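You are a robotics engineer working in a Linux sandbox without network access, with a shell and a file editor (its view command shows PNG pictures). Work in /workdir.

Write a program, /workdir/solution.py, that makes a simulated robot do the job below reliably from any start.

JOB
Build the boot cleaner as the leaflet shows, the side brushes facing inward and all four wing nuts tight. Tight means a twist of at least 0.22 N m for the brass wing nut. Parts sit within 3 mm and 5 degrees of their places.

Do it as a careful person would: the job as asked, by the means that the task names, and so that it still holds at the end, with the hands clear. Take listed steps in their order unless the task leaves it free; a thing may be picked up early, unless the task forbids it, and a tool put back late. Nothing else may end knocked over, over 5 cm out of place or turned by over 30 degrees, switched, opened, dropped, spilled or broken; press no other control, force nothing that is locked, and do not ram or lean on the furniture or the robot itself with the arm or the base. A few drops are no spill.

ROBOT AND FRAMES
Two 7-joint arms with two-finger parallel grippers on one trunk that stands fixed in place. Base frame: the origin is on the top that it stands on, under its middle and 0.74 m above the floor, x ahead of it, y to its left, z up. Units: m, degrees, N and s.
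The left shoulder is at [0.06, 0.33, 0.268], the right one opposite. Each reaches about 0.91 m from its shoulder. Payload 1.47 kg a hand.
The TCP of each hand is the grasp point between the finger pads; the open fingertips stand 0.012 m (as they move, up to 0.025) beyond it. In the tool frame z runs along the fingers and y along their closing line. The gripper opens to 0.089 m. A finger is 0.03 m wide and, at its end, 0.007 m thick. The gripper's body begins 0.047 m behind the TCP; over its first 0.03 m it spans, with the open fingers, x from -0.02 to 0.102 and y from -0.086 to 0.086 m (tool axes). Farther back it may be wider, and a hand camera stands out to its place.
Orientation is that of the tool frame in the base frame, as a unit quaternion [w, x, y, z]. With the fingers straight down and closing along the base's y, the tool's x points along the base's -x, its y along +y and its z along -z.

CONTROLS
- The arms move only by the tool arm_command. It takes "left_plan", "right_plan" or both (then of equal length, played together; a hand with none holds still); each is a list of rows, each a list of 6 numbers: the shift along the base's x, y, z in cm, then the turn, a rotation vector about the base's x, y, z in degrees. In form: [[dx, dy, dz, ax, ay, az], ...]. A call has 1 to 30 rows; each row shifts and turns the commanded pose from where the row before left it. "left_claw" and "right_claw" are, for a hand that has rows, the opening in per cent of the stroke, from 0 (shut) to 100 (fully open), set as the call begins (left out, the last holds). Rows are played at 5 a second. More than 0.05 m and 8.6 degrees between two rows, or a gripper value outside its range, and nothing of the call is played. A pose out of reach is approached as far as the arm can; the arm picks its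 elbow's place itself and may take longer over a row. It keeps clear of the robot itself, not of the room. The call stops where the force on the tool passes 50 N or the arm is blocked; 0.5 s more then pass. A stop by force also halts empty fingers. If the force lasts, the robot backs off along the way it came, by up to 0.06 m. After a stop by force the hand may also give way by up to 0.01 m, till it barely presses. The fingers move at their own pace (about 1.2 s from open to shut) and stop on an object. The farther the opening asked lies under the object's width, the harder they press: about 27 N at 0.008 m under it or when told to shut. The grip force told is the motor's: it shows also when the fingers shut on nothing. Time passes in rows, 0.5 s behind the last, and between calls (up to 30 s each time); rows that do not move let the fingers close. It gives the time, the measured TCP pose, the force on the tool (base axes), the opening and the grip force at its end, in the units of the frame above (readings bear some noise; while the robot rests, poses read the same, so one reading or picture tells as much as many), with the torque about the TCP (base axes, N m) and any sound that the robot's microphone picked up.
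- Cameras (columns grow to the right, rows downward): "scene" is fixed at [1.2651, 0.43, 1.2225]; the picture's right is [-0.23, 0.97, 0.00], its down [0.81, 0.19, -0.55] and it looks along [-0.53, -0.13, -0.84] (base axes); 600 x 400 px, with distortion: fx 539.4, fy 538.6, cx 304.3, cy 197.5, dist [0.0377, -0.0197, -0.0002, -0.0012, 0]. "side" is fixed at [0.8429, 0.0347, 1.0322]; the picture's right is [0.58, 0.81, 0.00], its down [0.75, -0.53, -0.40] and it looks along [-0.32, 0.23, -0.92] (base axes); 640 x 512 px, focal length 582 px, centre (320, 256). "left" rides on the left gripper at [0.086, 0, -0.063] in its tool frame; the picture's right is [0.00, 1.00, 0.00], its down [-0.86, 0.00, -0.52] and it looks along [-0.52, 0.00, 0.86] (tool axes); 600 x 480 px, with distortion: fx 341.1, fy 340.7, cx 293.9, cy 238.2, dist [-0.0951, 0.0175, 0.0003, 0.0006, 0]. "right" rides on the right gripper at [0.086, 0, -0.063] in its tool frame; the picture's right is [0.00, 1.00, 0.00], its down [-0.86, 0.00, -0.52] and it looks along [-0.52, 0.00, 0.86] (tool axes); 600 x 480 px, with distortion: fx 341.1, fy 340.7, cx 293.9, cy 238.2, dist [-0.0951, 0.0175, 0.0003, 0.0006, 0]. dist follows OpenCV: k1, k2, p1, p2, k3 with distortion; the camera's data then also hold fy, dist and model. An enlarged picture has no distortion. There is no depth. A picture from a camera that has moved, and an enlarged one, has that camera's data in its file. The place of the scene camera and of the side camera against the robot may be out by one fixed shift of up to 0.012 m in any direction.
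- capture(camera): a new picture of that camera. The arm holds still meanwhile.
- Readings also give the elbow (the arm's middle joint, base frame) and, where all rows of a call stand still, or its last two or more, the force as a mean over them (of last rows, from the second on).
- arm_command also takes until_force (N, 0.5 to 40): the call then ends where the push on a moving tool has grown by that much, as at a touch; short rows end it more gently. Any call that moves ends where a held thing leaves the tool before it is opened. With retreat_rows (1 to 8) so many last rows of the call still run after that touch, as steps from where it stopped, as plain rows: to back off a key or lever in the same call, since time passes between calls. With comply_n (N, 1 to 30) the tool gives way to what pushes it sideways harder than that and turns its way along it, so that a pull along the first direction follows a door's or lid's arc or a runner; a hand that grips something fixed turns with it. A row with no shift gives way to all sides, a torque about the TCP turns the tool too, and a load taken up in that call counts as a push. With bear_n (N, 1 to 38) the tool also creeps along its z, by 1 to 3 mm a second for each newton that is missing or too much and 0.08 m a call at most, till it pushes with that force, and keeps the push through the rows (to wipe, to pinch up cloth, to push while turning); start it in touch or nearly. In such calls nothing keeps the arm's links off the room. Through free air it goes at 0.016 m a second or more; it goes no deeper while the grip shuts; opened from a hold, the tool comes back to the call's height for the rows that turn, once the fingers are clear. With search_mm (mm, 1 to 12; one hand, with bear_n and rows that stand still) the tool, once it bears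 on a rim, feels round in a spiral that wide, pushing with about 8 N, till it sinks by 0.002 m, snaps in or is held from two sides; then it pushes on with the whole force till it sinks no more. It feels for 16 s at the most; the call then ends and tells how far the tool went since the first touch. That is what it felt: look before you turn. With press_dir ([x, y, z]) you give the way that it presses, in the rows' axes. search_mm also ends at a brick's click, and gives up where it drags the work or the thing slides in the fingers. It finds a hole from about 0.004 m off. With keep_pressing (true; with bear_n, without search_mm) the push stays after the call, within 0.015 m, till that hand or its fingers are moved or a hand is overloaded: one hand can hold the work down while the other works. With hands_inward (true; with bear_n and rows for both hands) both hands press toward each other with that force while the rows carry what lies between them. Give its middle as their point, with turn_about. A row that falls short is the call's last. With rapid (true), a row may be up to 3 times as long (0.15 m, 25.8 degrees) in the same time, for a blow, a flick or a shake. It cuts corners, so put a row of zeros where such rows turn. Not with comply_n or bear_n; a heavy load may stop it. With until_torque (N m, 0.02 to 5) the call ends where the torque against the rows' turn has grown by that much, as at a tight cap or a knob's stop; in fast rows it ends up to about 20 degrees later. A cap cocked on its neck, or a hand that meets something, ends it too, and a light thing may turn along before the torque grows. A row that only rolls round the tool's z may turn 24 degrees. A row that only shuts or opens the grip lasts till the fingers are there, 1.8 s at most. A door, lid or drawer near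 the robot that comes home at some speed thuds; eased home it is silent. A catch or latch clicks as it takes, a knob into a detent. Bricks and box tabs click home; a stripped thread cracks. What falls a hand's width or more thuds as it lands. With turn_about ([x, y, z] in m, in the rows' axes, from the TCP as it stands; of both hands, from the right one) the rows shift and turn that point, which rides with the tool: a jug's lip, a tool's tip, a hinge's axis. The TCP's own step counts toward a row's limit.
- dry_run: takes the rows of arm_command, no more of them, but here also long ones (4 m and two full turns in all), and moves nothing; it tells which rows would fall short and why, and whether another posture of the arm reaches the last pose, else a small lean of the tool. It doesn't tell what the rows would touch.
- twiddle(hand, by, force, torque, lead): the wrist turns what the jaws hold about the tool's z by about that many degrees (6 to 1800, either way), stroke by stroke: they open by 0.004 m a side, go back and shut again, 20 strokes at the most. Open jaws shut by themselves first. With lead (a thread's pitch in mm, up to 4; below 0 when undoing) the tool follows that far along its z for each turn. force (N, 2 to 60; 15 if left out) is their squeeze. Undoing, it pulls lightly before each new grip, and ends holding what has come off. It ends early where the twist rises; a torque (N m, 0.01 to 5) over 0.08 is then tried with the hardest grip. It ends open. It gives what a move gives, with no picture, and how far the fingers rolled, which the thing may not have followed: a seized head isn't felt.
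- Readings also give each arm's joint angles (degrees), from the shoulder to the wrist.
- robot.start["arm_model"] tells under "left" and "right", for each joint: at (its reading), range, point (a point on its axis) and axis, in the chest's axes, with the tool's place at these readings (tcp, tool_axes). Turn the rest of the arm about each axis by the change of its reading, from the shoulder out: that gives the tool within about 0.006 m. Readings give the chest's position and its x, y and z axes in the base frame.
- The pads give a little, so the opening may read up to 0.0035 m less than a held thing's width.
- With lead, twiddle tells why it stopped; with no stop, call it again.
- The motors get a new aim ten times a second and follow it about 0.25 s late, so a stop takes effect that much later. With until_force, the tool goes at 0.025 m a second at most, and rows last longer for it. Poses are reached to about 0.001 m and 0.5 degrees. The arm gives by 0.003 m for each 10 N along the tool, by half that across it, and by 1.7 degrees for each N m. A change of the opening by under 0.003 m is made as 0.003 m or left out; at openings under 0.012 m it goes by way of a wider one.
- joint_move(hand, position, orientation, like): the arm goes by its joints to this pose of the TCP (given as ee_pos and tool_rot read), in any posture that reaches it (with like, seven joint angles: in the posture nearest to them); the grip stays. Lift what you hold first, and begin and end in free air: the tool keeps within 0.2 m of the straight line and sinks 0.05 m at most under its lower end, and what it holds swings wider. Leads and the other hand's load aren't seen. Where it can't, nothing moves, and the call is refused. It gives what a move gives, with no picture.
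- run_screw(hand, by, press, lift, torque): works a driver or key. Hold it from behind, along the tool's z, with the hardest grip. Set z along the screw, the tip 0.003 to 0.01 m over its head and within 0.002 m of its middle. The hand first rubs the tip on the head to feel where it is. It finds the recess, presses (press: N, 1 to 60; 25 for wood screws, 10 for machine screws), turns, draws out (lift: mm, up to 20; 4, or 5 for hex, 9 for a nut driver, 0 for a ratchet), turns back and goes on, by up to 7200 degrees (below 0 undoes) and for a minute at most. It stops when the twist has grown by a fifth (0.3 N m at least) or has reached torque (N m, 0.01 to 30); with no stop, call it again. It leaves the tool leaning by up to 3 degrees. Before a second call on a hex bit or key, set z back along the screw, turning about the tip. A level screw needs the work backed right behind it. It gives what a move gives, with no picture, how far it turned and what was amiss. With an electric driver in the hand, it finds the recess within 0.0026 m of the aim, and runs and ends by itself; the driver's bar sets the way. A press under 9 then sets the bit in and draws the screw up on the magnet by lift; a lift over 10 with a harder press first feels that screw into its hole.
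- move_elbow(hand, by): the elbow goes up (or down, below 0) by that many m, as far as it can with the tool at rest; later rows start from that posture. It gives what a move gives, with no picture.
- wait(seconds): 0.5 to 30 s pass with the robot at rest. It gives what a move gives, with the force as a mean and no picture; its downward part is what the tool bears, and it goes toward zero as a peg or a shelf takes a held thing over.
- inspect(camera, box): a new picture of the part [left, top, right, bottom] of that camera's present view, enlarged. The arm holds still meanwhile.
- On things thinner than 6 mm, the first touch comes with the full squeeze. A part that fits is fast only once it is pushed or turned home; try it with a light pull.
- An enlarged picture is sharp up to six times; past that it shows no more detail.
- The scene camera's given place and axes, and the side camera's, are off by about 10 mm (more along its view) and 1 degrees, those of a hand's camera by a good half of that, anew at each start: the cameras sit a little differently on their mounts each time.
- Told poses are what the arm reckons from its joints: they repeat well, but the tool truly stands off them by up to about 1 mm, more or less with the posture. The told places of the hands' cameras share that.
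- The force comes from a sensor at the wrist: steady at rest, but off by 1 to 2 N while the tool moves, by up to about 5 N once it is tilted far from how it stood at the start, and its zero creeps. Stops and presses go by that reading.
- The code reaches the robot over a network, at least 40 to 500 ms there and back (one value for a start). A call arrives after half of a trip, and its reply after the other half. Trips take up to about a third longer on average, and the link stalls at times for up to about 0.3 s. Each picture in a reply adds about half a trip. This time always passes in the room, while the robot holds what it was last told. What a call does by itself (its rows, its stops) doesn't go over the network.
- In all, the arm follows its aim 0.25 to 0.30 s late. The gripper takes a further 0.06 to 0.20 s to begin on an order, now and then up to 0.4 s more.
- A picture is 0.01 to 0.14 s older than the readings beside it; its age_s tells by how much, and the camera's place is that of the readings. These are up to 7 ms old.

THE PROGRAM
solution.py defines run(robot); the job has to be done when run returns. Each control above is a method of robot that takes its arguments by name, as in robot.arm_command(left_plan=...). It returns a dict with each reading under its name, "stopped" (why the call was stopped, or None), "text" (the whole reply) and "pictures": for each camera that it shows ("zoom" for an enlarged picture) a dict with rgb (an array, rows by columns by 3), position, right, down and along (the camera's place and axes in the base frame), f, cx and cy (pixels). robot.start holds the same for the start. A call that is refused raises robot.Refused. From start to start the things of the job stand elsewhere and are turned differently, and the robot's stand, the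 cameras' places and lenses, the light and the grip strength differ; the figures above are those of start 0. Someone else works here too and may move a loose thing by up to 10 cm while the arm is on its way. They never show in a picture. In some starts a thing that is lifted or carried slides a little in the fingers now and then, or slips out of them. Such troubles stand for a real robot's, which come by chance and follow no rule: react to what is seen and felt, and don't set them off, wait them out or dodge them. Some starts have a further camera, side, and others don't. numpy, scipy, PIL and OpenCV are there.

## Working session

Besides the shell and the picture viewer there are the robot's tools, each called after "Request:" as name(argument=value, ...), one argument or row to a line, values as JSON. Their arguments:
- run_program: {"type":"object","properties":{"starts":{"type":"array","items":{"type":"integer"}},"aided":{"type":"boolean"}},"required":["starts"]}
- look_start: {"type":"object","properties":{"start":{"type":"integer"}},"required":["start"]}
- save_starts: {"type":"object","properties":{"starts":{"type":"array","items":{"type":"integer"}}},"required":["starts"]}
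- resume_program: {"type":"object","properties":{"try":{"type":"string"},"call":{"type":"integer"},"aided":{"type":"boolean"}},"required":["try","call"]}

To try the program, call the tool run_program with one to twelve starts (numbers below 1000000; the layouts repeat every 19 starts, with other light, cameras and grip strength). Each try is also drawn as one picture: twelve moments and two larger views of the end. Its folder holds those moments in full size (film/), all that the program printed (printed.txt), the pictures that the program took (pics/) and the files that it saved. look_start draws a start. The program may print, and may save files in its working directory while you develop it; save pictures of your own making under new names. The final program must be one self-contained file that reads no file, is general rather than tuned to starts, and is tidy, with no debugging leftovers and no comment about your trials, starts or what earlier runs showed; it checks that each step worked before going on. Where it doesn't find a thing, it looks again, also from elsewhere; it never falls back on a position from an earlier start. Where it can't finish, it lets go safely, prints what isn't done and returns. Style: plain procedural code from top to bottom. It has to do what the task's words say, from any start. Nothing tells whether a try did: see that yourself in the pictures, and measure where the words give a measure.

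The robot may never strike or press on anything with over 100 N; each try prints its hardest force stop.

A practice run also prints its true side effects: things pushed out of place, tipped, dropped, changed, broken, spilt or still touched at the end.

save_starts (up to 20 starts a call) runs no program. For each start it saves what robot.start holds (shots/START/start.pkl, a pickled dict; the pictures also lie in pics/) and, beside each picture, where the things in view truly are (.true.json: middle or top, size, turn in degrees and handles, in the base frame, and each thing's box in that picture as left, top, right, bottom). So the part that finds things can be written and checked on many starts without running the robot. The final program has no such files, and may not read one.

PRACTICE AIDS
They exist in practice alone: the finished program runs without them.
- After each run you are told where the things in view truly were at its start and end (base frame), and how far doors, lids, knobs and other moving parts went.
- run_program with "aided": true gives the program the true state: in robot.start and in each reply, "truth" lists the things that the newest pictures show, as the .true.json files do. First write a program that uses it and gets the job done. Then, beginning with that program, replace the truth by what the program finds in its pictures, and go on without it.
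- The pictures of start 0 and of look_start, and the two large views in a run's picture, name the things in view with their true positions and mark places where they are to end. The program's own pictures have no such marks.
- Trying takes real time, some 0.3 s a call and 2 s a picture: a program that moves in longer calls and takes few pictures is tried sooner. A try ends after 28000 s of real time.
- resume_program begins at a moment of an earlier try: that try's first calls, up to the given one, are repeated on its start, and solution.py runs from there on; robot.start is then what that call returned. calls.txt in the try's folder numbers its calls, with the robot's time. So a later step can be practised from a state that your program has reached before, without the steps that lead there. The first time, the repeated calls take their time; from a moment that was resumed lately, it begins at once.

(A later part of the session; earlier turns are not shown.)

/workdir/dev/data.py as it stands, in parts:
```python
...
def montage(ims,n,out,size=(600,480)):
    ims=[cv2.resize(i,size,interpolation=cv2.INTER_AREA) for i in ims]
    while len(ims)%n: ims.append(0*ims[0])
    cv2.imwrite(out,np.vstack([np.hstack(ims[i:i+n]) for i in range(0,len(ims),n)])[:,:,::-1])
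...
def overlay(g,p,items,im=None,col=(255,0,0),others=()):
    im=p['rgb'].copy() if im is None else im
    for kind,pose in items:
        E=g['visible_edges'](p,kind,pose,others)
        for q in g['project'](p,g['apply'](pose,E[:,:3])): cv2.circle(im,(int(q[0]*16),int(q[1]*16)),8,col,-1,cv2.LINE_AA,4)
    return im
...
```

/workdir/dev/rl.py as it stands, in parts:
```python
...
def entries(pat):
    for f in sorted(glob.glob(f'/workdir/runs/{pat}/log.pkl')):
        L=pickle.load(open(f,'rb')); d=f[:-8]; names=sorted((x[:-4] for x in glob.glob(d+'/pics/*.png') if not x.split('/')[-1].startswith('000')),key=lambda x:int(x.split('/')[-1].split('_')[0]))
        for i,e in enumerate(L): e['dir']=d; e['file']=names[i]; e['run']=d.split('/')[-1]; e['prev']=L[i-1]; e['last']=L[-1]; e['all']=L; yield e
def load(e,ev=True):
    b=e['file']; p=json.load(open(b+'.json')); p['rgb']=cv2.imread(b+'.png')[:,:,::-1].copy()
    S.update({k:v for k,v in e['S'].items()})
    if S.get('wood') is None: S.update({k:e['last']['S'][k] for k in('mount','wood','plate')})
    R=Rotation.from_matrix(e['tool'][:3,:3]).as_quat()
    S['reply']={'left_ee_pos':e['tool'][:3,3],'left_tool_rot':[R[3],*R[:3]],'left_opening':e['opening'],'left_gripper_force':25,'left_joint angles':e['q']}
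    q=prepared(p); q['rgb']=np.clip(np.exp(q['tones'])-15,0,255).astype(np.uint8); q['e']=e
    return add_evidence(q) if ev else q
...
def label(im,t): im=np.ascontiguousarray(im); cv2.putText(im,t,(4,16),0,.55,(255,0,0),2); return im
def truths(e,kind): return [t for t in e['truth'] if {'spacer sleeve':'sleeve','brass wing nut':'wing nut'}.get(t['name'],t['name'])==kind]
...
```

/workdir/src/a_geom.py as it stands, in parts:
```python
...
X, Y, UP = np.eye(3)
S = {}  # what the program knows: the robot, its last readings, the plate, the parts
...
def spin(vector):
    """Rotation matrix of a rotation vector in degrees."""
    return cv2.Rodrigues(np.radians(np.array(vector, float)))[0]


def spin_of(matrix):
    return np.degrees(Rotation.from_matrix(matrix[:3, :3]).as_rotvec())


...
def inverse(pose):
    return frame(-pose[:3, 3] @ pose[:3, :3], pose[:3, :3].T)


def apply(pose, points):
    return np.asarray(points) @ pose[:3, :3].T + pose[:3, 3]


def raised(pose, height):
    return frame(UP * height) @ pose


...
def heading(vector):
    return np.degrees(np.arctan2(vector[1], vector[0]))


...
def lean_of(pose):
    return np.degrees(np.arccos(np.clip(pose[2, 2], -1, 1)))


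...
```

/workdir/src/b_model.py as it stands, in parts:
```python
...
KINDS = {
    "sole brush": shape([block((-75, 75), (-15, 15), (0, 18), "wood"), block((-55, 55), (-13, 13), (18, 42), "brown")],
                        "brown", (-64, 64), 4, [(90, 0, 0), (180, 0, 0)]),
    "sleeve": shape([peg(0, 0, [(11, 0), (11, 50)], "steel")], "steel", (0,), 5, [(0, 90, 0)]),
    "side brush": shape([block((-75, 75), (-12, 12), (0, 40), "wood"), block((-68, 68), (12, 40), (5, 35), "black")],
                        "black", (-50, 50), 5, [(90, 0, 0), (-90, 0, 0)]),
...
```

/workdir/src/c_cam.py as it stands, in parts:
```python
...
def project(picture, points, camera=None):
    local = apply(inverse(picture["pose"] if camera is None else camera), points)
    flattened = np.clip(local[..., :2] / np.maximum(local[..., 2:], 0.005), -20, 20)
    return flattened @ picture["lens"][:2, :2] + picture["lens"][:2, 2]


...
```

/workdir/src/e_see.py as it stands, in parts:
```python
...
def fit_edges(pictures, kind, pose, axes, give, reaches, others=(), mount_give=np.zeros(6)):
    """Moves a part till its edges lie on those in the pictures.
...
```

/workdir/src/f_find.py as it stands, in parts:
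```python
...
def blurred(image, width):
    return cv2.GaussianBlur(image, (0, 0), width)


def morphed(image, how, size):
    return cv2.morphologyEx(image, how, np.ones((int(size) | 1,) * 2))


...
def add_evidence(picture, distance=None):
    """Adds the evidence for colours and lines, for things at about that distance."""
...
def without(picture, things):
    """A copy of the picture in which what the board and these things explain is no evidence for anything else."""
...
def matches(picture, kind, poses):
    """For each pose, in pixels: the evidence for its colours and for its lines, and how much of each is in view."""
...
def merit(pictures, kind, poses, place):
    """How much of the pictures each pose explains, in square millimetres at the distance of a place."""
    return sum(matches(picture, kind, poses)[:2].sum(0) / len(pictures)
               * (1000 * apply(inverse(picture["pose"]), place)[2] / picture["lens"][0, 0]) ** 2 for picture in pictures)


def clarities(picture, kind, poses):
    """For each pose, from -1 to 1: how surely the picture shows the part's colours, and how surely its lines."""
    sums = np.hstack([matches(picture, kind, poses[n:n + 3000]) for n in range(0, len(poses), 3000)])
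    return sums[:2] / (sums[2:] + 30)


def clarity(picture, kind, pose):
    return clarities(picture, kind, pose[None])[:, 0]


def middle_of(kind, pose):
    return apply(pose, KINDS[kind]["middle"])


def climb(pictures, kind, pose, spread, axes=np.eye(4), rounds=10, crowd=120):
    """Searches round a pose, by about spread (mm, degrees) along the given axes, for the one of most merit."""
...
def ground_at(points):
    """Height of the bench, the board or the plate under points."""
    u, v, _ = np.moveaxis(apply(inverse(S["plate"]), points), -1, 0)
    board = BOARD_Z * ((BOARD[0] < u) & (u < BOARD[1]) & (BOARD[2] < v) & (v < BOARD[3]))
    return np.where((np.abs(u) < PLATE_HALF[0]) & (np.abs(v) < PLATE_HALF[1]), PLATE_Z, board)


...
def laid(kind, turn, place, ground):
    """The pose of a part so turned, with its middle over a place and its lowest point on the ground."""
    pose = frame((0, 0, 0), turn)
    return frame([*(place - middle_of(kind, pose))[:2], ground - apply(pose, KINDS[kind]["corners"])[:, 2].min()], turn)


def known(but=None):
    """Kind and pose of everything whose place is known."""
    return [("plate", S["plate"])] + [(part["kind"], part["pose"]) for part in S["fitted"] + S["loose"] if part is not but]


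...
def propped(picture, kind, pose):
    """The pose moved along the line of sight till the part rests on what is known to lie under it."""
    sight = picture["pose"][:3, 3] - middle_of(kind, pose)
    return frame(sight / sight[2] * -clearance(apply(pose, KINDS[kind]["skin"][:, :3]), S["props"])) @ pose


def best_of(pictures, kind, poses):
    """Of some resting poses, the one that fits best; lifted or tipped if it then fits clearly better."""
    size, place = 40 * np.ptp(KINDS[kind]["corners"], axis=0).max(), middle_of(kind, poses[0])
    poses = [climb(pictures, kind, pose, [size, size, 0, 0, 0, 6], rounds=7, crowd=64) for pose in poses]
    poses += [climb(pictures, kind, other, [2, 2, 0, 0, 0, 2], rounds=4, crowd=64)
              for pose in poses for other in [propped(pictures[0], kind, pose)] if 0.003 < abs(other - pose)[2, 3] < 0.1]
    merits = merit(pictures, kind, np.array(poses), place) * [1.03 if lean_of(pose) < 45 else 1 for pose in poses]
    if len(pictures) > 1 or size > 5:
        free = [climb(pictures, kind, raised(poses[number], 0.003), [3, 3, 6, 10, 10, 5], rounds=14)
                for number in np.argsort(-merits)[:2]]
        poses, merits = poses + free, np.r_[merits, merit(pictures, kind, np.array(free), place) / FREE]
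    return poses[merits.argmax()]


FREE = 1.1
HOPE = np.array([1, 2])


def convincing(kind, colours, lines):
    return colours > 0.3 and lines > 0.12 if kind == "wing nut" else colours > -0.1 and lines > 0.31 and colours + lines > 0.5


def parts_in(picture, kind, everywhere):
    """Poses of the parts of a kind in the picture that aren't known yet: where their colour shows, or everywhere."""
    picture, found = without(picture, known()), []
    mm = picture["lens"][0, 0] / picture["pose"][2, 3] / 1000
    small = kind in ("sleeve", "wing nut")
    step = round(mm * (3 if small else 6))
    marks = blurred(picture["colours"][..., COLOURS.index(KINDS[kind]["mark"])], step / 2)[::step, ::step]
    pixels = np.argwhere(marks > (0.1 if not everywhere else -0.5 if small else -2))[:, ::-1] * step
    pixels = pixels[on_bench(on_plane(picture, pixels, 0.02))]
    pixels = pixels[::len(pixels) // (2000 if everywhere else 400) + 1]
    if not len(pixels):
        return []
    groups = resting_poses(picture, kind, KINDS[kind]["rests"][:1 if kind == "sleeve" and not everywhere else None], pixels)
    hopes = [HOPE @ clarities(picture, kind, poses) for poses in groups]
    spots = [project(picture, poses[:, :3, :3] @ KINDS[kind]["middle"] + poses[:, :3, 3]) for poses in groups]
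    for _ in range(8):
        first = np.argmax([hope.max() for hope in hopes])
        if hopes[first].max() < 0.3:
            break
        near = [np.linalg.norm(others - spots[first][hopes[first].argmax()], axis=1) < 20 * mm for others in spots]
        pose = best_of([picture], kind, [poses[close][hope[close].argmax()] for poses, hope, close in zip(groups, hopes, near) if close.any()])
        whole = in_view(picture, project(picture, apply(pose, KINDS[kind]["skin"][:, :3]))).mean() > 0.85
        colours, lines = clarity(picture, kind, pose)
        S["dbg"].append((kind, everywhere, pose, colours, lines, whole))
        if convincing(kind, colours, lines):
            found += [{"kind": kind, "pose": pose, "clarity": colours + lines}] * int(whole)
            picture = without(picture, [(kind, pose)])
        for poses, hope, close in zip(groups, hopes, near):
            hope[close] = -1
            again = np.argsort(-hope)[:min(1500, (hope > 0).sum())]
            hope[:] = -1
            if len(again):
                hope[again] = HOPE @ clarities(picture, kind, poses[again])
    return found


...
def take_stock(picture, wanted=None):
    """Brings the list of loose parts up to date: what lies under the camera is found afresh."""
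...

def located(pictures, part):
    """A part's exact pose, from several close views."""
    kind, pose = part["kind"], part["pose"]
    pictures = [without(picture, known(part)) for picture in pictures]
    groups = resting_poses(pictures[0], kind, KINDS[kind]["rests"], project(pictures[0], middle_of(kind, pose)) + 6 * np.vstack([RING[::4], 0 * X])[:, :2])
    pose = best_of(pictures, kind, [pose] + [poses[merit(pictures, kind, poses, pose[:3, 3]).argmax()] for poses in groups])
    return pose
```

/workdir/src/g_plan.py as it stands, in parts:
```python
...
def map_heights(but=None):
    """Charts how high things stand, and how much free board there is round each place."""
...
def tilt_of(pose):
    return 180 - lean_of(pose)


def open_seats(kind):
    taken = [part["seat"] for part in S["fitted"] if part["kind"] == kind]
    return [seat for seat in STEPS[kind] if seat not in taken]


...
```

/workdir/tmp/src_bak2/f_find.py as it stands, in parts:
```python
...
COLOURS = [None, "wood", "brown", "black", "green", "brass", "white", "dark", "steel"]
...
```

View /workdir/tmp/a.png

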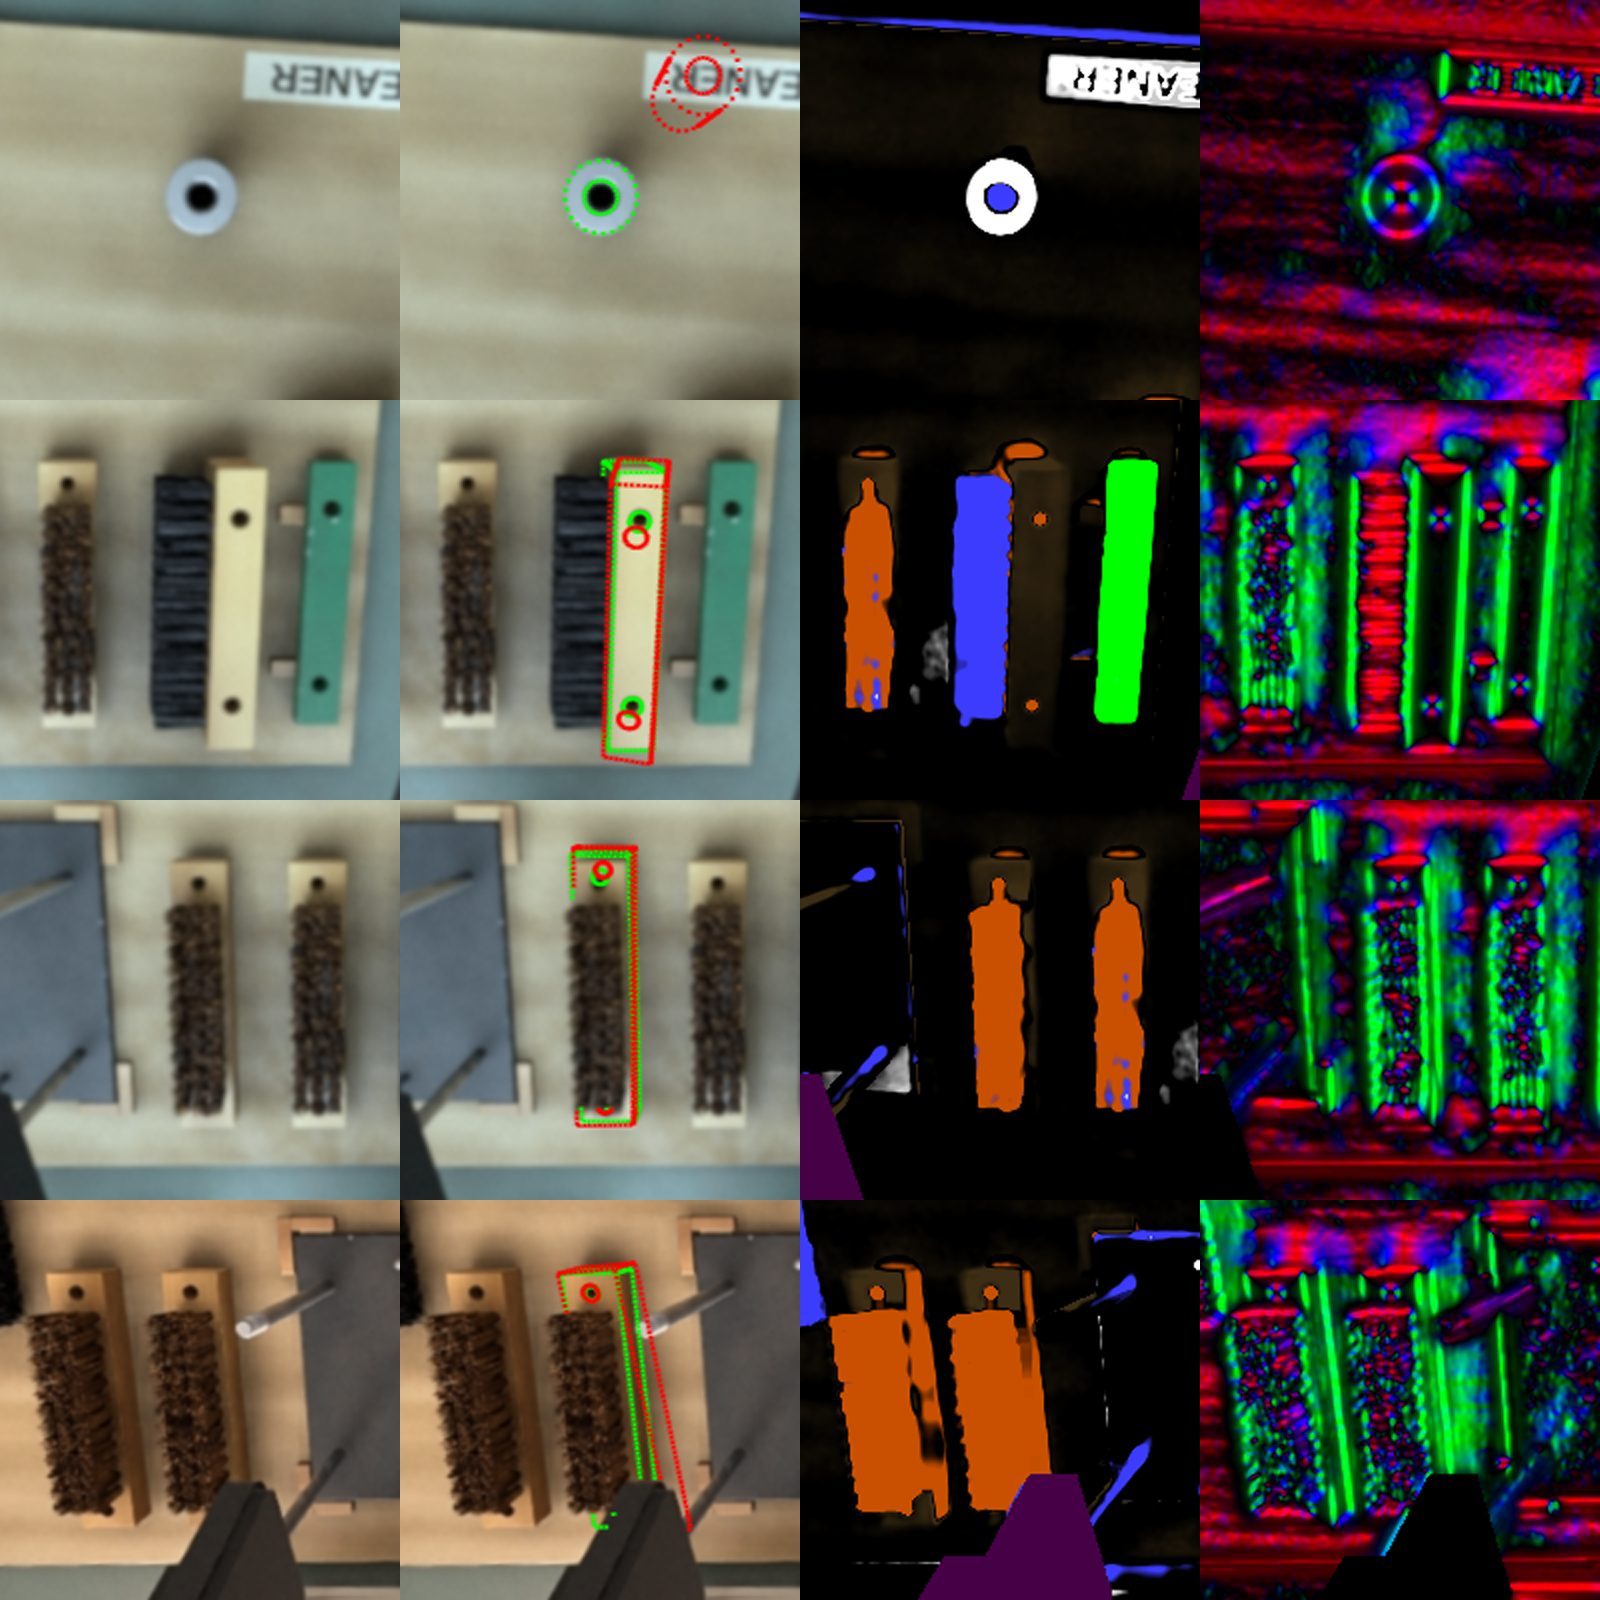

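```bash
cd /workdir && python - <<'E'
p='src/f_find.py'; s=open(p).read()
s=s.replace('''    return sum(matches(picture, kind, poses)[:2].sum(0) / len(pictures)
''','''    return sum(np.array([1, 2, 0, -0.5]) @ matches(picture, kind, poses) / len(pictures)
''')
a=s.index('def best_of('); b=s.index('def convincing(')
s=s[:a]+'''def score(pictures, kind, poses):
    return sum(np.array([1, 2]) @ clarities(picture, kind, np.array(poses)) for picture in pictures) / len(pictures)


def best_resting(pictures, kind, poses):
    """Some resting poses fitted to the pictures, the best first; upright ones have the benefit of the doubt."""
    size, place = 40 * np.ptp(KINDS[kind]["corners"], axis=0).max(), middle_of(kind, poses[0])
    poses = [climb(pictures, kind, pose, [size, size, 0, 0, 0, 6], rounds=7, crowd=64) for pose in poses]
    poses += [climb(pictures, kind, other, [2, 2, 0, 0, 0, 2], rounds=4, crowd=64)
              for pose in poses for other in [propped(pictures[0], kind, pose)] if 0.003 < abs(other - pose)[2, 3] < 0.06]
    favour = [1 + (0.1 if size > 5 else 0.02) * (lean_of(pose) < 45) for pose in poses]
    return [poses[number] for number in np.argsort(-merit(pictures, kind, np.array(poses), place) * favour)]


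def best_tipped(pictures, kind, poses):
    """The best fit near any of these poses, at any height and lean."""
    poses = [climb(pictures, kind, raised(pose, 0.003), [3, 3, 6, 10, 10, 5], rounds=14) for pose in poses]
    return poses[merit(pictures, kind, np.array(poses), middle_of(kind, poses[0])).argmax()]


'''+s[b:]
s=s.replace('''    marks = blurred(picture["colours"][..., COLOURS.index(KINDS[kind]["mark"])], step / 2)[::step, ::step]
''','''    marks = morphed(picture["colours"][..., COLOURS.index(KINDS[kind]["mark"])], cv2.MORPH_CLOSE, 16 * mm)
    marks = blurred(marks, step / 2)[::step, ::step]
''')
s=s.replace("hopes = [HOPE @ clarities(picture, kind, poses) for","hopes = [score([picture], kind, poses) for").replace("HOPE @ clarities(picture, kind, poses[again])","score([picture], kind, poses[again])")
s=s.replace('''        pose = best_of([picture], kind, [poses[close][hope[close].argmax()] for poses, hope, close in zip(groups, hopes, near) if close.any()])
''','''        fits = best_resting([picture], kind, [poses[close][hope[close].argmax()]
                                              for poses, hope, close in zip(groups, hopes, near) if close.any()])
        if everywhere:
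            fits.insert(1, best_tipped([picture], kind, fits[:2]))
        pose = fits[int(everywhere and np.diff(score([picture], kind, fits[:2]))[0] > 0.2)]
''')
s=s.replace('''    return colours > 0.3 and lines > 0.12 if kind == "wing nut" else colours > -0.1 and lines > 0.31 and colours + lines > 0.5''','''    return colours > (0.3 if kind == "wing nut" else 0.15) and lines > (0.12 if kind == "wing nut" else 0.31)''')
open(p,'w').write(s)
E
export OMP_NUM_THREADS=1; (python tmp/t18.py 016_start0 0 600 tmp/a.png > tmp/o1 2>&1 & python tmp/t18.py 016_start12 0 560 tmp/b.png > tmp/o2 2>&1; wait); head -30 tmp/o1; head -30 tmp/o2
```

```text
start0 80 MISS side brush [-325.   16.   12.] 0
start0 138 turn wing nut False [  39. -187.   -1.] 0.86 0.37 123 90 4
start0 592 false wing nut False [-97.  52.   7.] 0.4 0.21 123 0 104
24 pics 1.5 s each
side brush False false 16 col [-0.31 -0.3  -0.21  0.  ] lin [0.2  0.24 0.31 0.36]
side brush False true 10 col [-0.02  0.14  0.51  0.62] lin [0.48 0.51 0.69 0.78]
side brush False turn 1 col [-0.04 -0.04 -0.04 -0.04] lin [0.31 0.31 0.31 0.31]
sleeve False false 37 col [0.   0.23 0.45 0.88] lin [0.02 0.08 0.14 0.51]
sleeve False true 18 col [0.63 0.75 0.82 0.93] lin [0.4  0.47 0.63 0.67]
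sole brush False false 3 col [-0.09 -0.08 -0.06 -0.05] lin [0.2  0.21 0.25 0.31]
sole brush False true 12 col [0.48 0.49 0.56 0.61] lin [0.41 0.45 0.56 0.84]
sole brush False turn 2 col [-0.07 -0.06 -0.01  0.05] lin [0.19 0.19 0.22 0.25]
top rail False false 1 col [-0.15 -0.15 -0.15 -0.15] lin [0.27 0.27 0.27 0.27]
top rail False true 9 col [-0.02  0.05  0.9   0.95] lin [0.48 0.51 0.71 0.79]
top rail False turn 1 col [-0.03 -0.03 -0.03 -0.03] lin [0.39 0.39 0.39 0.39]
wing nut False false 1 col [0.4 0.4 0.4 0.4] lin [0.21 0.21 0.21 0.21]
wing nut False true 37 col [0.55 0.68 0.78 0.9 ] lin [0.25 0.27 0.37 0.52]
wing nut False turn 1 col [0.86 0.86 0.86 0.86] lin [0.37 0.37 0.37 0.37]
start12 20 turn sole brush False [181.  16.  13.] 0.69 0.43 0 0 8
start12 20 turn sole brush False [242.   8.  13.] 0.56 0.37 0 0 11
28 pics 1.8 s each
side brush False false 28 col [-0.28 -0.23 -0.19  0.13] lin [0.04 0.18 0.38 0.61]
side brush False true 16 col [0.16 0.53 0.65 0.74] lin [0.5  0.61 0.66 0.75]
side brush False turn 1 col [-0.02 -0.02 -0.02 -0.02] lin [0.34 0.34 0.34 0.34]
sleeve False false 18 col [0.24 0.25 0.34 0.87] lin [-0.04  0.05  0.12  0.22]
sleeve False true 22 col [0.46 0.64 0.82 0.94] lin [0.44 0.46 0.65 0.75]
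sole brush False false 1 col [0.24 0.24 0.24 0.24] lin [0.15 0.15 0.15 0.15]
sole brush False true 25 col [-0.04  0.63  0.77  0.86] lin [0.26 0.39 0.5  0.71]
sole brush False turn 3 col [0.44 0.46 0.56 0.69] lin [0.1  0.15 0.37 0.43]
top rail False false 1 col [0.26 0.26 0.26 0.26] lin [0.22 0.22 0.22 0.22]
top rail False true 21 col [0.3  0.81 0.96 0.99] lin [0.5  0.67 0.76 0.77]
wing nut False false 1 col [0.01 0.01 0.01 0.01] lin [0.36 0.36 0.36 0.36]
wing nut False true 28 col [0.64 0.75 0.8  0.91] lin [0.18 0.28 0.34 0.51]
```

```bash
cd /workdir && python - <<'E'
p='src/f_find.py'; s=open(p).read()
a=s.index('def located(')
s=s[:a]+'''def located(pictures, part):
    """A part's exact pose from several close views, or None if they don't all show it."""
    kind, middle = part["kind"], middle_of(part["kind"], part["pose"])
    map_heights(part)
    pictures, seeds = [without(picture, known(part)) for picture in pictures], []
    grounds = {float(ground_at(middle)), round(apply(part["pose"], KINDS[kind]["corners"])[:, 2].min(), 3)}
    for rest, ground in itertools.product(KINDS[kind]["rests"], grounds):
        poses = np.array([laid(kind, spin(UP * yaw) @ spin(rest), middle, ground) for yaw in range(0, 360, 6)])
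        seeds.append(poses[merit(pictures, kind, poses, middle).argmax()])
    fits = best_resting(pictures, kind, seeds)
    fits = [fits[0], best_tipped(pictures, kind, fits[:2] + [part["pose"]])]
    if kind != "wing nut":
        fits = [fit_edges(pictures, kind, pose, np.eye(4), give, [2.5, 1.5, 1, 0.7], known(part))[0]
                for pose, give in zip(fits, ([3, 3, 0.5, 0, 0, 3], [3, 3, 3, 4, 4, 3]))]
    pose = fits[int(np.diff(score(pictures, kind, fits))[0] > 0.15)]
    S["dbg"] = (fits, score(pictures, kind, fits), [clarity(picture, kind, pose) for picture in pictures])
    map_heights()
    return pose if all(clarity(picture, kind, pose).sum() > 0.4 for picture in pictures) else None
'''
s=s.replace("FREE = 1.1\nHOPE = np.array([1, 2])\n\n\n","")
open(p,'w').write(s)
E
cat > tmp/t21.py <<'E'
# located on logged top/close pairs: RUN out.png [nmin nmax]
import sys; sys.path.insert(0,'/workdir/dev')
from rl import *
np.set_printoptions(precision=2); ims=[]; St={}; t0=time.time(); N=0
lo,hi=map(int,sys.argv[3:5]) if len(sys.argv)>3 else (0,9999)
for e in entries(sys.argv[1]):
    if e['stack'][:3]!=['capture','look','pick'] or e['tool'][2,3]>0.17 or not lo<=e['n']<=hi or e['prev']['tool'][2,3]<0.17: continue
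    top=load(e['prev']); S['loose']=[dict(q) for q in S['loose']]; S['dbg']=[]; take_stock(top); L=S['loose']
    p=load(e); S['loose']=L
    c=[q for q in L if open_seats(q['kind'])]
    if not c: continue
    part=min(c,key=lambda q:np.linalg.norm((middle_of(q['kind'],q['pose'])-e['tool'][:3,3])[:2])); kind=part['kind']
    r=located([top,p],part); fits,sc,cl=S['dbg']; N+=1
    T=truths(e,kind)
    if not T: continue
    f=r if r is not None else fits[0]; t=min(T,key=lambda t:np.linalg.norm(middle_of(kind,f)-t['centre']))
    d=(middle_of(kind,f)-t['centre'])*1e3; le=lean_of(f); ya=(heading(f[:3,1])-t['yaw']+90)%180-90 if kind!='sleeve' else 0
    St.setdefault(kind,[]).append([*d,ya,sc[1]-sc[0],min(c.sum() for c in cl)])
    if r is None or r is fits[1] or np.abs(d).max()>3 or abs(le-t['tilt'])>8 or abs(ya)>4:
        print(e['run'][4:],e['n'],kind,'None' if r is None else 'tipped' if r is fits[1] else 'rest',d.round(1),'lean',round(le),t['tilt'],'yaw',round(ya),sc,np.array(cl).ravel())
        for q in (top,p):
            im=overlay(g,q,[(kind,fits[1])],overlay(g,q,[(kind,fits[0])]),(0,0,255)); c=project(q,middle_of(kind,f)).astype(int); h=60 if kind=='wing nut' else 200
            c=np.clip(c,h,[600-h,480-h]); ims.append(label(cv2.resize(im[c[1]-h:c[1]+h,c[0]-h:c[0]+h],(320,320)),e['run'][9:]+' '+str(e['n'])))
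print(N,round((time.time()-t0)/N,1),'s')
for k,v in St.items(): v=np.array(v); print(k,len(v),'med',np.median(v,0),'dev',np.percentile(np.abs(v-np.median(v,0)),80,axis=0)[:4],'maxgain',v[:,4].max().round(2),'mincl',v[:,5].min().round(2))
if ims: montage(ims[:24],6,sys.argv[2],(320,320))
E
export OMP_NUM_THREADS=1; (python tmp/t21.py '016_start[01]' tmp/a.png > tmp/o1 2>&1 & python tmp/t21.py 016_start12 tmp/b.png 0 620 > tmp/o2 2>&1; wait); head -40 tmp/o1 | cut -c1-170; head -30 tmp/o2| cut -c1-170
```

```text
start1 31 sole brush rest [-30.4  17.4  -0.1] lean 0 0 yaw 0 [0.96 0.95] [0.64 0.27 0.61 0.07]
start1 123 sole brush rest [-6.7 -7.  -6.6] lean 90 0 yaw 3 [1.18 1.15] [0.5  0.43 0.6  0.2 ]
55 1.2 s
sole brush 11 med [-0.4  -0.52 -0.07  0.1   0.02  1.1 ] dev [2.68 0.5  0.15 0.29] maxgain 0.09 mincl 0.67
sleeve 8 med [ 0.09 -0.41  0.08  0.   -0.01  1.43] dev [1.28 0.67 0.17 0.  ] maxgain 0.08 mincl 1.28
side brush 2 med [ 1.37 -0.33  0.14 -0.1   0.05  1.17] dev [0.25 0.02 0.03 0.07] maxgain 0.05 mincl 1.12
top rail 2 med [ 1.41 -0.43 -0.55 -0.01 -0.    1.26] dev [0.42 0.07 0.01 0.14] maxgain 0.01 mincl 1.26
wing nut 32 med [ 1.21 -1.14  0.3   0.74  0.05  0.94] dev [0.15 0.37 0.   0.46] maxgain 0.09 mincl 0.7
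start12 60 sole brush None [-25.9 -10.    0. ] lean 0 0 yaw 29 [-0.04 -0.01] [-0.22  0.02 -0.05  0.08]
start12 107 sole brush None [-18.9 -14.6  -0. ] lean 0 0 yaw 26 [0.09 0.08] [-0.23  0.06  0.01  0.14]
start12 122 sole brush None [-16.3 -18.8   0. ] lean 0 0 yaw 27 [0.05 0.11] [-0.23  0.03  0.02  0.12]
start12 135 sole brush None [-13.4 -10.8   0. ] lean 0 0 yaw 34 [-0.01  0.02] [-0.17  0.07 -0.08  0.05]
start12 148 sole brush None [-9.  -7.2 -6.1] lean 90 0 yaw 0 [0.09 0.18] [-0.08  0.06 -0.14  0.14]
start12 161 sole brush None [-14.5  -4.6  -6. ] lean 90 0 yaw -1 [0.11 0.1 ] [-0.09  0.17 -0.14  0.05]
21 2.1 s
sole brush 10 med [-11.2   -5.92  -0.01   0.42   0.03  -0.05] dev [10.7   7.37  1.33 26.99] maxgain 0.09 mincl -0.2
sleeve 5 med [-0.54  0.71  0.09  0.   -0.05  1.51] dev [0.43 0.55 0.26 0.  ] maxgain 0.0 mincl 1.4
side brush 5 med [-0.58  1.42  0.16  0.52 -0.04  1.46] dev [0.2  0.31 0.12 0.14] maxgain 0.0 mincl 1.27
top rail 1 med [-0.64  0.76 -0.49 -0.01  0.02  1.37] dev [0. 0. 0. 0.] maxgain 0.02 mincl 1.37
```

```bash
cd /workdir && python -c "
import cv2,numpy as np
a=cv2.imread('tmp/a.png');b=cv2.imread('tmp/b.png');cv2.imwrite('tmp/a.png',np.vstack([a[:320],b[:320]]))"; sed -n 1,22p runs/016_start12/dev.txt | grep -v "sink\|touch\|still\|offer" | cut -c1-210; grep "^\[\(2[0-9]\|3[0-9]\|12[0-9]\) " runs/016_start1/dev.txt | cut -c1-250
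```

```text
[23 34] calibrate True [-0.5 -3.8 -9.6 -0.5  0.5  0.6] so[188.  16.] so[252.  16.] sl[ 142. -119.] si[334. -95.] to[395.  18.] wi[  24. -212.] wi[ 196. -186.] so[-232.  -11.] sl[  89. -120.] sl[ -97. -110.] sl[
[29 47] located sole brush [189.7  15.1  13.3] err [-0.5  1.1  0. ] yaw 0.2 lean 0/0 clar [0.71, 0.73]
[35 58] pick sole brush [188.2  16.4  -7.8] -> tilt 0 yaw -60 w 30.0 proper True at [ 0.5 -0.  31.7] F 22.6
[52 81] seated True sole brush err [-1.5  0.5 -0.2] yaw 0.1 lean 0/0
[60 92] located sole brush [-231.1  -15.3   20. ] err [-19.2 -11.2   6.8] yaw 27.3 lean 0/0 clar [0.43, 0.7]
[67 101] pick sole brush [-231.1  -15.3   -1. ] -> None F 0.1
[74 113] located sole brush [251.6  14.9  12.4] err [-0.7  0.9 -0.8] yaw 0.2 lean 0/0 clar [0.71, 0.71]
[80 123] pick sole brush [251.7  15.   -7.8] -> tilt 0 yaw -63 w 30.0 proper True at [ 0.9 -0.  26.6] F 22.4
[24 27] calibrate True [ 1.9 -5.6  2.9 -0.2 -0.6  0.2] so[190.  16.] so[252.  15.] sl[ 259. -133.] sl[ 190. -110.] si[338.  15.] to[394.  18.] so[-253.   16.] so[-189.   16.] wi[  53. -175.] wi[   2. -205.] wi[-156. -157.] wi[ -33. -205.] sl[-325. -1
[31 36] located sole brush [-188.6   13.1    4. ] err [-33.2  22.   -9.6] yaw -0.2 lean 0/0 clar [0.64, 0.79]
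[35 40]     touch ['glide', 'lower', 'pick'] [-189.    13.6   57.7] F [-0.3, 0.3, 1.3] M 0.01
[36 41] pick sole brush [-188.6   13.   -17. ] -> None F 0.1
[123 142] located sole brush [-172.3   -4.2   -2.9] err [-32.5  35.3 -16.5] yaw -0.9 lean 0/0 clar [0.05, 0.5]
[123 142] pick sole brush [-188.6   13.   -17. ] -> None F 0.0
[126 145] search sole brush True
```

View /workdir/tmp/a.png

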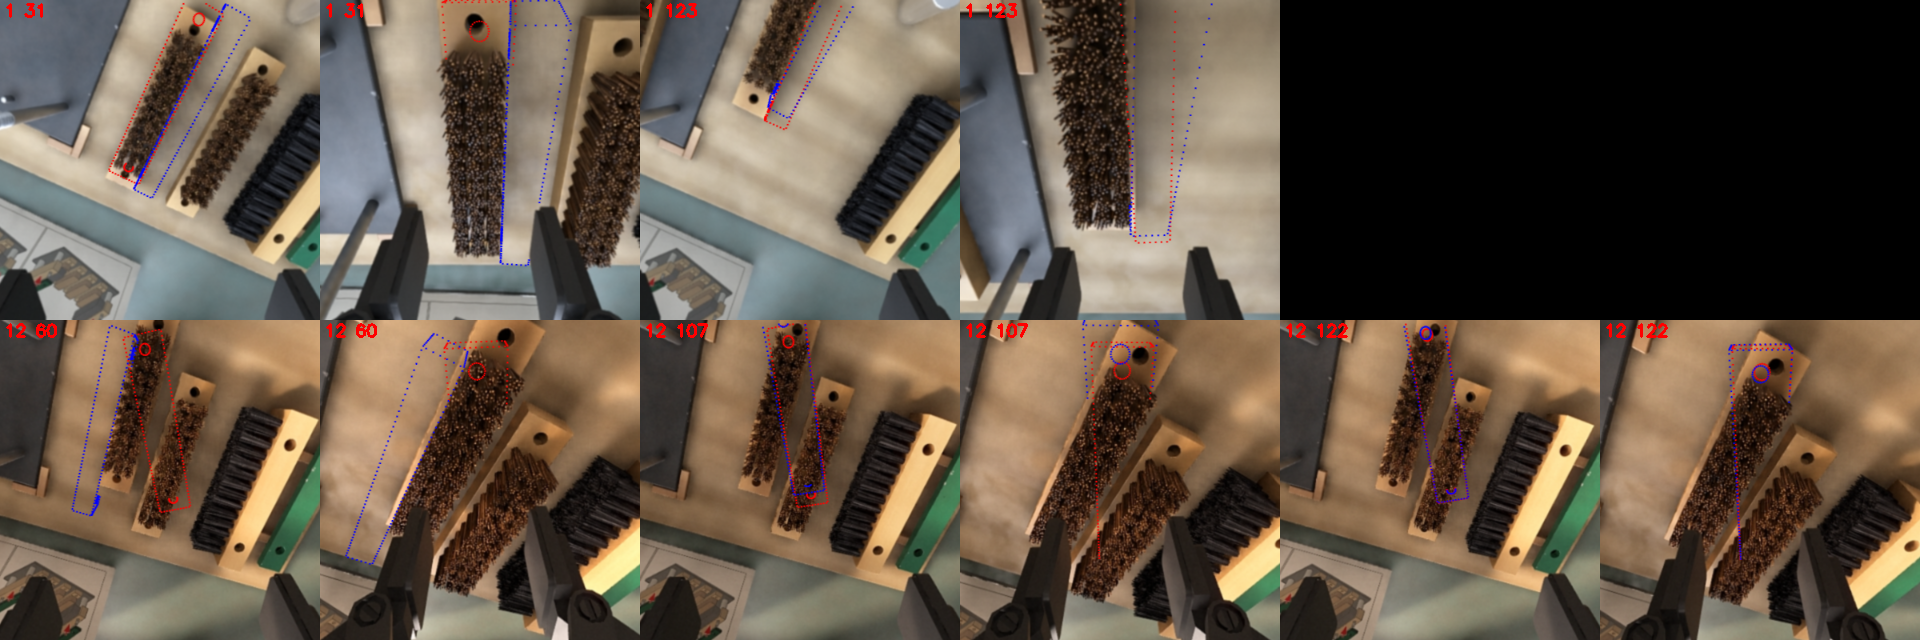

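```bash
cd /workdir && python - <<'E'
p='src/f_find.py'; s=open(p).read()
s=s.replace('''    return pose if all(clarity(picture, kind, pose).sum() > 0.4 for picture in pictures) else None
''','''    return pose if all(convincing(kind, *clarity(picture, kind, pose) + 0.08) for picture in pictures) else None


def in_hand(picture, held):
    """The pose of a held part in the tool's frame: as it was, unless the picture shows that it has slid."""
    kind, hand = held["kind"], picture["tool"]
    pictures, pose = [without(picture, known())], hand @ held["pose"]
    slid = [climb(pictures, kind, raised(pose, -drop), [2, 0, 3, 0, 3, 0], hand) for drop in (0, 0.01, 0.025)]
    slid = slid[merit(pictures, kind, np.array(slid), hand[:3, 3]).argmax()]
    if kind != "wing nut":
        slid = fit_edges(pictures, kind, slid, hand, [2, 0, 2, 0, 2, 0], [2, 1.2, 0.8, 0.6])[0]
    S["dbg"] = (slid, score(pictures, kind, [pose, slid]))
    return inverse(hand) @ slid if np.diff(score(pictures, kind, [pose, slid]))[0] > 0.25 else held["pose"]
''')
open(p,'w').write(s)
E
cat > tmp/t22.py <<'E'
# in-hand check: RUN out.png
import sys; sys.path.insert(0,'/workdir/dev')
from rl import *
np.set_printoptions(precision=2); ims=[]; St={}
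for e in entries(sys.argv[1]):
    if 'still_held' not in e['stack']: continue
    p=add_evidence(load(e,False),0.11); h=e['held']; kind=h['kind']; r=in_hand(p,h); slid,sc=S['dbg']; pose=e['tool']@h['pose']
    T=truths(e,kind)
    if not T: continue
    t=min(T,key=lambda t:np.linalg.norm(middle_of(kind,pose)-t['centre']))
    d0=(middle_of(kind,pose)-t['centre'])*1e3; d1=(middle_of(kind,slid)-t['centre'])*1e3
    ch=inverse(e['tool'])@slid; dv=(middle_of(kind,ch)-middle_of(kind,h['pose']))*1e3; rot=spin_of(ch@inverse(h['pose']))[1]
    St.setdefault(kind,[]).append([dv[0],dv[2],rot,sc[1]-sc[0],sc[1]])
    if sc[1]-sc[0]>0.2 or np.abs(d0).max()>3:
        print(e['run'][4:],e['n'],kind,'was',d0.round(1),'fit',d1.round(1),'lean',round(lean_of(pose)),round(lean_of(slid)),t['tilt'],sc)
        ims.append(label(overlay(g,p,[(kind,slid)],overlay(g,p,[(kind,pose)]),(0,0,255)),e['run'][9:]+' '+str(e['n'])))
for k,v in St.items(): v=np.array(v); print(k,len(v),'med',np.median(v,0),'dev',np.percentile(np.abs(v-np.median(v,0)),80,axis=0)[:4],'min',v[:,4].min().round(2))
if ims: montage(ims[:8],4,sys.argv[2],(480,384))
E
export OMP_NUM_THREADS=1; (python tmp/t22.py '016_start[06]' tmp/a.png > tmp/o1 2>&1 & python tmp/t22.py '016_start1*' tmp/b.png > tmp/o2 2>&1; wait); head -30 tmp/o1 | cut -c1-170; head -30 tmp/o2| cut -c1-170
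```

```text
start0 61 sole brush was [ 0.8 -0.9 -1.1] fit [ 1.3 -1.4  0.8] lean 0 5 0 [0.76 1.55]
start0 66 sole brush was [ 0.8 -1.1 -0.7] fit [ 1.2 -1.4 -5. ] lean 0 2 0 [0.85 1.15]
start0 123 sole brush was [ 1.7 -1.  -1.5] fit [ 1.4 -0.7 -1. ] lean 0 0 1 [1.56 1.91]
start0 148 sleeve was [ 1.1 -1.3  0.5] fit [-22.7  -1.1  -8.8] lean 0 8 0 [1.8  2.05]
start0 176 sleeve was [ 1.4 -0.6  2.2] fit [ 1.1 -0.7  1.7] lean 0 1 0 [1.82 2.1 ]
start0 215 sleeve was [ 0.9 -1.   0.7] fit [ 1.5 -0.8  1.6] lean 0 1 0 [1.61 1.89]
start0 293 side brush was [ 0.7 -1.6  1.8] fit [-0.  -0.9  0.2] lean 0 1 0 [0.83 1.38]
start0 299 side brush was [ 0.7 -0.6  2.2] fit [ 2.  -1.9  1.1] lean 0 1 0 [1.01 1.42]
start0 330 top rail was [ 1.3 -0.8 -3.1] fit [ 14.9 -15.   59.5] lean 0 81 0 [1.06 0.68]
start0 356 top rail was [ 0.4 -0.4 -1.7] fit [ 0.7 -0.6 -0.3] lean 0 1 0 [1.21 1.42]
start0 362 top rail was [ -2.2   2.2 -18.8] fit [ 17.5 -17.8 -64.7] lean 0 0 16 [0.73 0.73]
start0 414 wing nut was [ 1.2 -2.1  0.9] fit [-0.6  3.  -3.2] lean 1 1 0 [1.25 1.66]
start0 437 wing nut was [ 1.7 -1.   0.5] fit [-0.6 -1.6 -1.1] lean 1 1 0 [1.71 2.  ]
start0 442 wing nut was [ 0.8 -0.5  1.3] fit [-0.  -3.3 -0.7] lean 1 1 0 [1.76 2.12]
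start0 490 wing nut was [ 1.  -1.2 -0.1] fit [ 0.1 -3.   0.6] lean 92 86 90 [1.32 1.9 ]
start0 520 wing nut was [ 0.4 -0.9  0.5] fit [ 0.  -3.7 -2.4] lean 2 1 0 [1.87 2.1 ]
start0 605 wing nut was [ 1.9 -0.8 -0.2] fit [-2.6 -0.  -1.3] lean 96 127 123 [1.03 1.9 ]
start0 630 wing nut was [ 1.  -0.2  1.9] fit [-2.9 -2.1  0. ] lean 101 124 123 [1.24 2.07]
start6 393 sole brush was [ 0.3 -0.6  0.3] fit [ 0.2 -0.4  2.6] lean 0 0 0 [1.26 1.87]
start6 398 sole brush was [-0.3 -0.5  0.2] fit [-0.4 -0.4  0.8] lean 0 1 1 [1.85 2.21]
start6 430 sole brush was [-0.4 -0.1 -0.8] fit [ 0.1 -0.7  0.8] lean 90 90 90 [1.45 1.82]
sole brush 16 med [ 0.33 -1.33  0.09  0.17  1.69] dev [1.23 5.62 2.43 0.37] min 1.15
sleeve 8 med [-11.92   4.86  -2.26   0.1    1.98] dev [13.11  6.49  3.05  0.17] min 1.72
side brush 4 med [-1.64  1.67 -0.68  0.25  1.28] dev [1.43 7.16 4.09 0.39] min 1.17
top rail 4 med [ 33.11 -28.44 -41.17  -0.19   0.78] dev [16.98 43.5  40.34  0.3 ] min 0.68
wing nut 10 med [-2.72  2.1  -1.54  0.32  1.91] dev [1.97 2.07 9.91 0.31] min 1.55
start1 50 sole brush was [-0.6  0.1 -3.4] fit [ -5.8   5.3 -16. ] lean 0 12 0 [1.47 1.16]
start1 141 sole brush was [-0.6 -0.4 -1.7] fit [-1.5  0.4 -1.3] lean 1 0 0 [0.83 2.06]
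start1 165 sole brush was [-0.5 -0.9 -3.5] fit [-0.1 -1.3 -0.8] lean 1 0 0 [1.96 2.15]
start1 186 sleeve was [-0.9 -0.2 -1. ] fit [-0.7 -0.2 -0. ] lean 0 1 0 [1.61 2.05]
start1 191 sleeve was [-0.9  0.3 -0.7] fit [-0.9  0.1  0.3] lean 0 0 1 [1.69 2.24]
start1 241 sleeve was [-1.2 -0.9 -3. ] fit [-2.9 -1.4 -4.5] lean 0 2 0 [1.46 1.76]
start1 263 sleeve was [-1.1 -1.3  0. ] fit [-0.5 -1.1  0.9] lean 0 1 1 [1.78 1.99]
start12 270 sleeve was [-0.1 -0.1 -0.6] fit [-0.3 -0.   0.8] lean 0 0 0 [1.27 2.07]
start12 275 sleeve was [-5.3  2.7 -1.6] fit [-0.3  0.9  0.6] lean 0 2 3 [1.54 2.32]
start12 284 sleeve was [-5.7  2.7 -1.6] fit [0.1 0.6 0.7] lean 0 1 1 [0.99 2.18]
start12 289 sleeve was [-6.1  3.  -3.8] fit [-0.7  1.   0.1] lean 0 3 3 [1.88 2.16]
start12 300 sleeve was [-6.4  2.3 -3.4] fit [-2.4  1.  -2. ] lean 0 1 0 [1.5  2.06]
start12 311 sleeve was [-7.2  2.7 -3.3] fit [-3.2  1.3 -2.1] lean 0 1 1 [1.4  2.09]
start12 392 sleeve was [-1.3  0.4 -1.1] fit [ 0.2 -0.5  1. ] lean 1 1 0 [1.89 2.15]
start12 427 side brush was [ 0.4 -0.   0.9] fit [-0.4  0.8 -0.5] lean 0 0 0 [1.13 1.64]
start12 432 side brush was [ 0.7 -0.3  1.5] fit [0.1 0.4 0.4] lean 0 0 1 [1.49 1.93]
start12 529 top rail was [-0.9  1.4 -0.1] fit [-0.4  0.8 -0.2] lean 0 1 0 [1.79 2.02]
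sole brush 17 med [0.15 0.21 0.6  0.05 1.71] dev [2.5  9.24 8.89 0.32] min 1.05
sleeve 22 med [ 0.44 -0.89  0.13  0.19  2.05] dev [3.96 1.25 1.33 0.38] min 1.65
side brush 4 med [ 0.06 -1.09 -1.9   0.3   2.08] dev [1.39 2.6  2.12 0.25] min 1.64
top rail 2 med [ 0.57 -0.29 -0.28  0.13  1.81] dev [0.19 0.49 0.26 0.09] min 1.6
```

```bash
cd /workdir && awk -F'[][ ]' '$2>=350 && $2<=372' runs/016_start0/dev.txt | cut -c1-170; python - <<'E'
import sys; sys.path.insert(0,'/workdir/dev')
from rl import *
# true in-hand motion between successive in-hand pictures
for e in entries('016*'):
    if 'still_held' in e['stack'] and 'still_held' in e['prev']['stack']:
        k=e['held']['kind']; o=[]
        for q in (e['prev'],e):
            T=truths(q,k)
            if T: t=min(T,key=lambda t:np.linalg.norm(q['tool'][:3,3]-t['centre'])); o.append(np.r_[apply(inverse(q['tool']),t['centre'])*1e3,t['tilt']])
        if len(o)==2 and np.abs(o[1]-o[0]).max()>1.9: print(e['run'],e['n'],k,o[0],o[1]-o[0],round(tilt_of(e['tool'])))
E
```

```text
[355 471] pick top rail [-392.1   14.5   -3. ] -> tilt 0 yaw 21 w 24.0 proper True at [ 0.3 -0.  25.4] F 26.5
[356 471] still_held True [ 3.3 -0.1 43. ] err [  1.7  -1.7 -19.4] yaw 0.1 lean 16/0 o 0.024
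[362 481] still_held True [ 3.3 -0.1 43. ] err [ -2.2   2.2 -18.8] yaw 0.1 lean 0/16 o 0.024
[366 486]     touch ['sink', 'offer', 'fit'] [118.6  -6.3 138.2] F [0.8, 1.9, -3.2] M 0.08
[367 487]     touch ['sink', 'offer', 'fit'] [118.4  -6.6 138.6] F [-1.5, 1.5, 0.8] M 0.0
[367 487] sink left 9.3 at [118.4  -6.6 138.6]
[368 488] sink left 1.0 at [118.5  -6.  130.3]
[368 488] offer (118, 0, 90, 90) drop 0
016_start0 181 sleeve [-1.2 -1.  12.8  0. ] [ 0.2  0.8 -0.9  2. ] 2
016_start0 271 side brush [-2.1 -0.4 12.5  0. ] [ 2.6  0.5 -0.   1. ] 1
016_start0 299 side brush [-1.6 -0.6 16.   0. ] [ 2.6  0.6 -0.3  0. ] 15
016_start0 362 top rail [-0.2  0.  19.2  0. ] [ 0.1  0.   0.5 16. ] 16
016_start12 275 sleeve [ 0.6 -0.1 11.1  0. ] [0.5 0.7 0.4 3. ] 3
016_start12 284 sleeve [ 1.1  0.6 11.5  3. ] [ 0.4 -0.1  0.  -2. ] 3
016_start12 289 sleeve [ 1.5  0.5 11.5  1. ] [ 0.3  0.1 -0.3  2. ] 6
016_start12 300 sleeve [ 1.8  0.6 11.2  3. ] [ 0.1 -0.7  0.3 -3. ] 6
```

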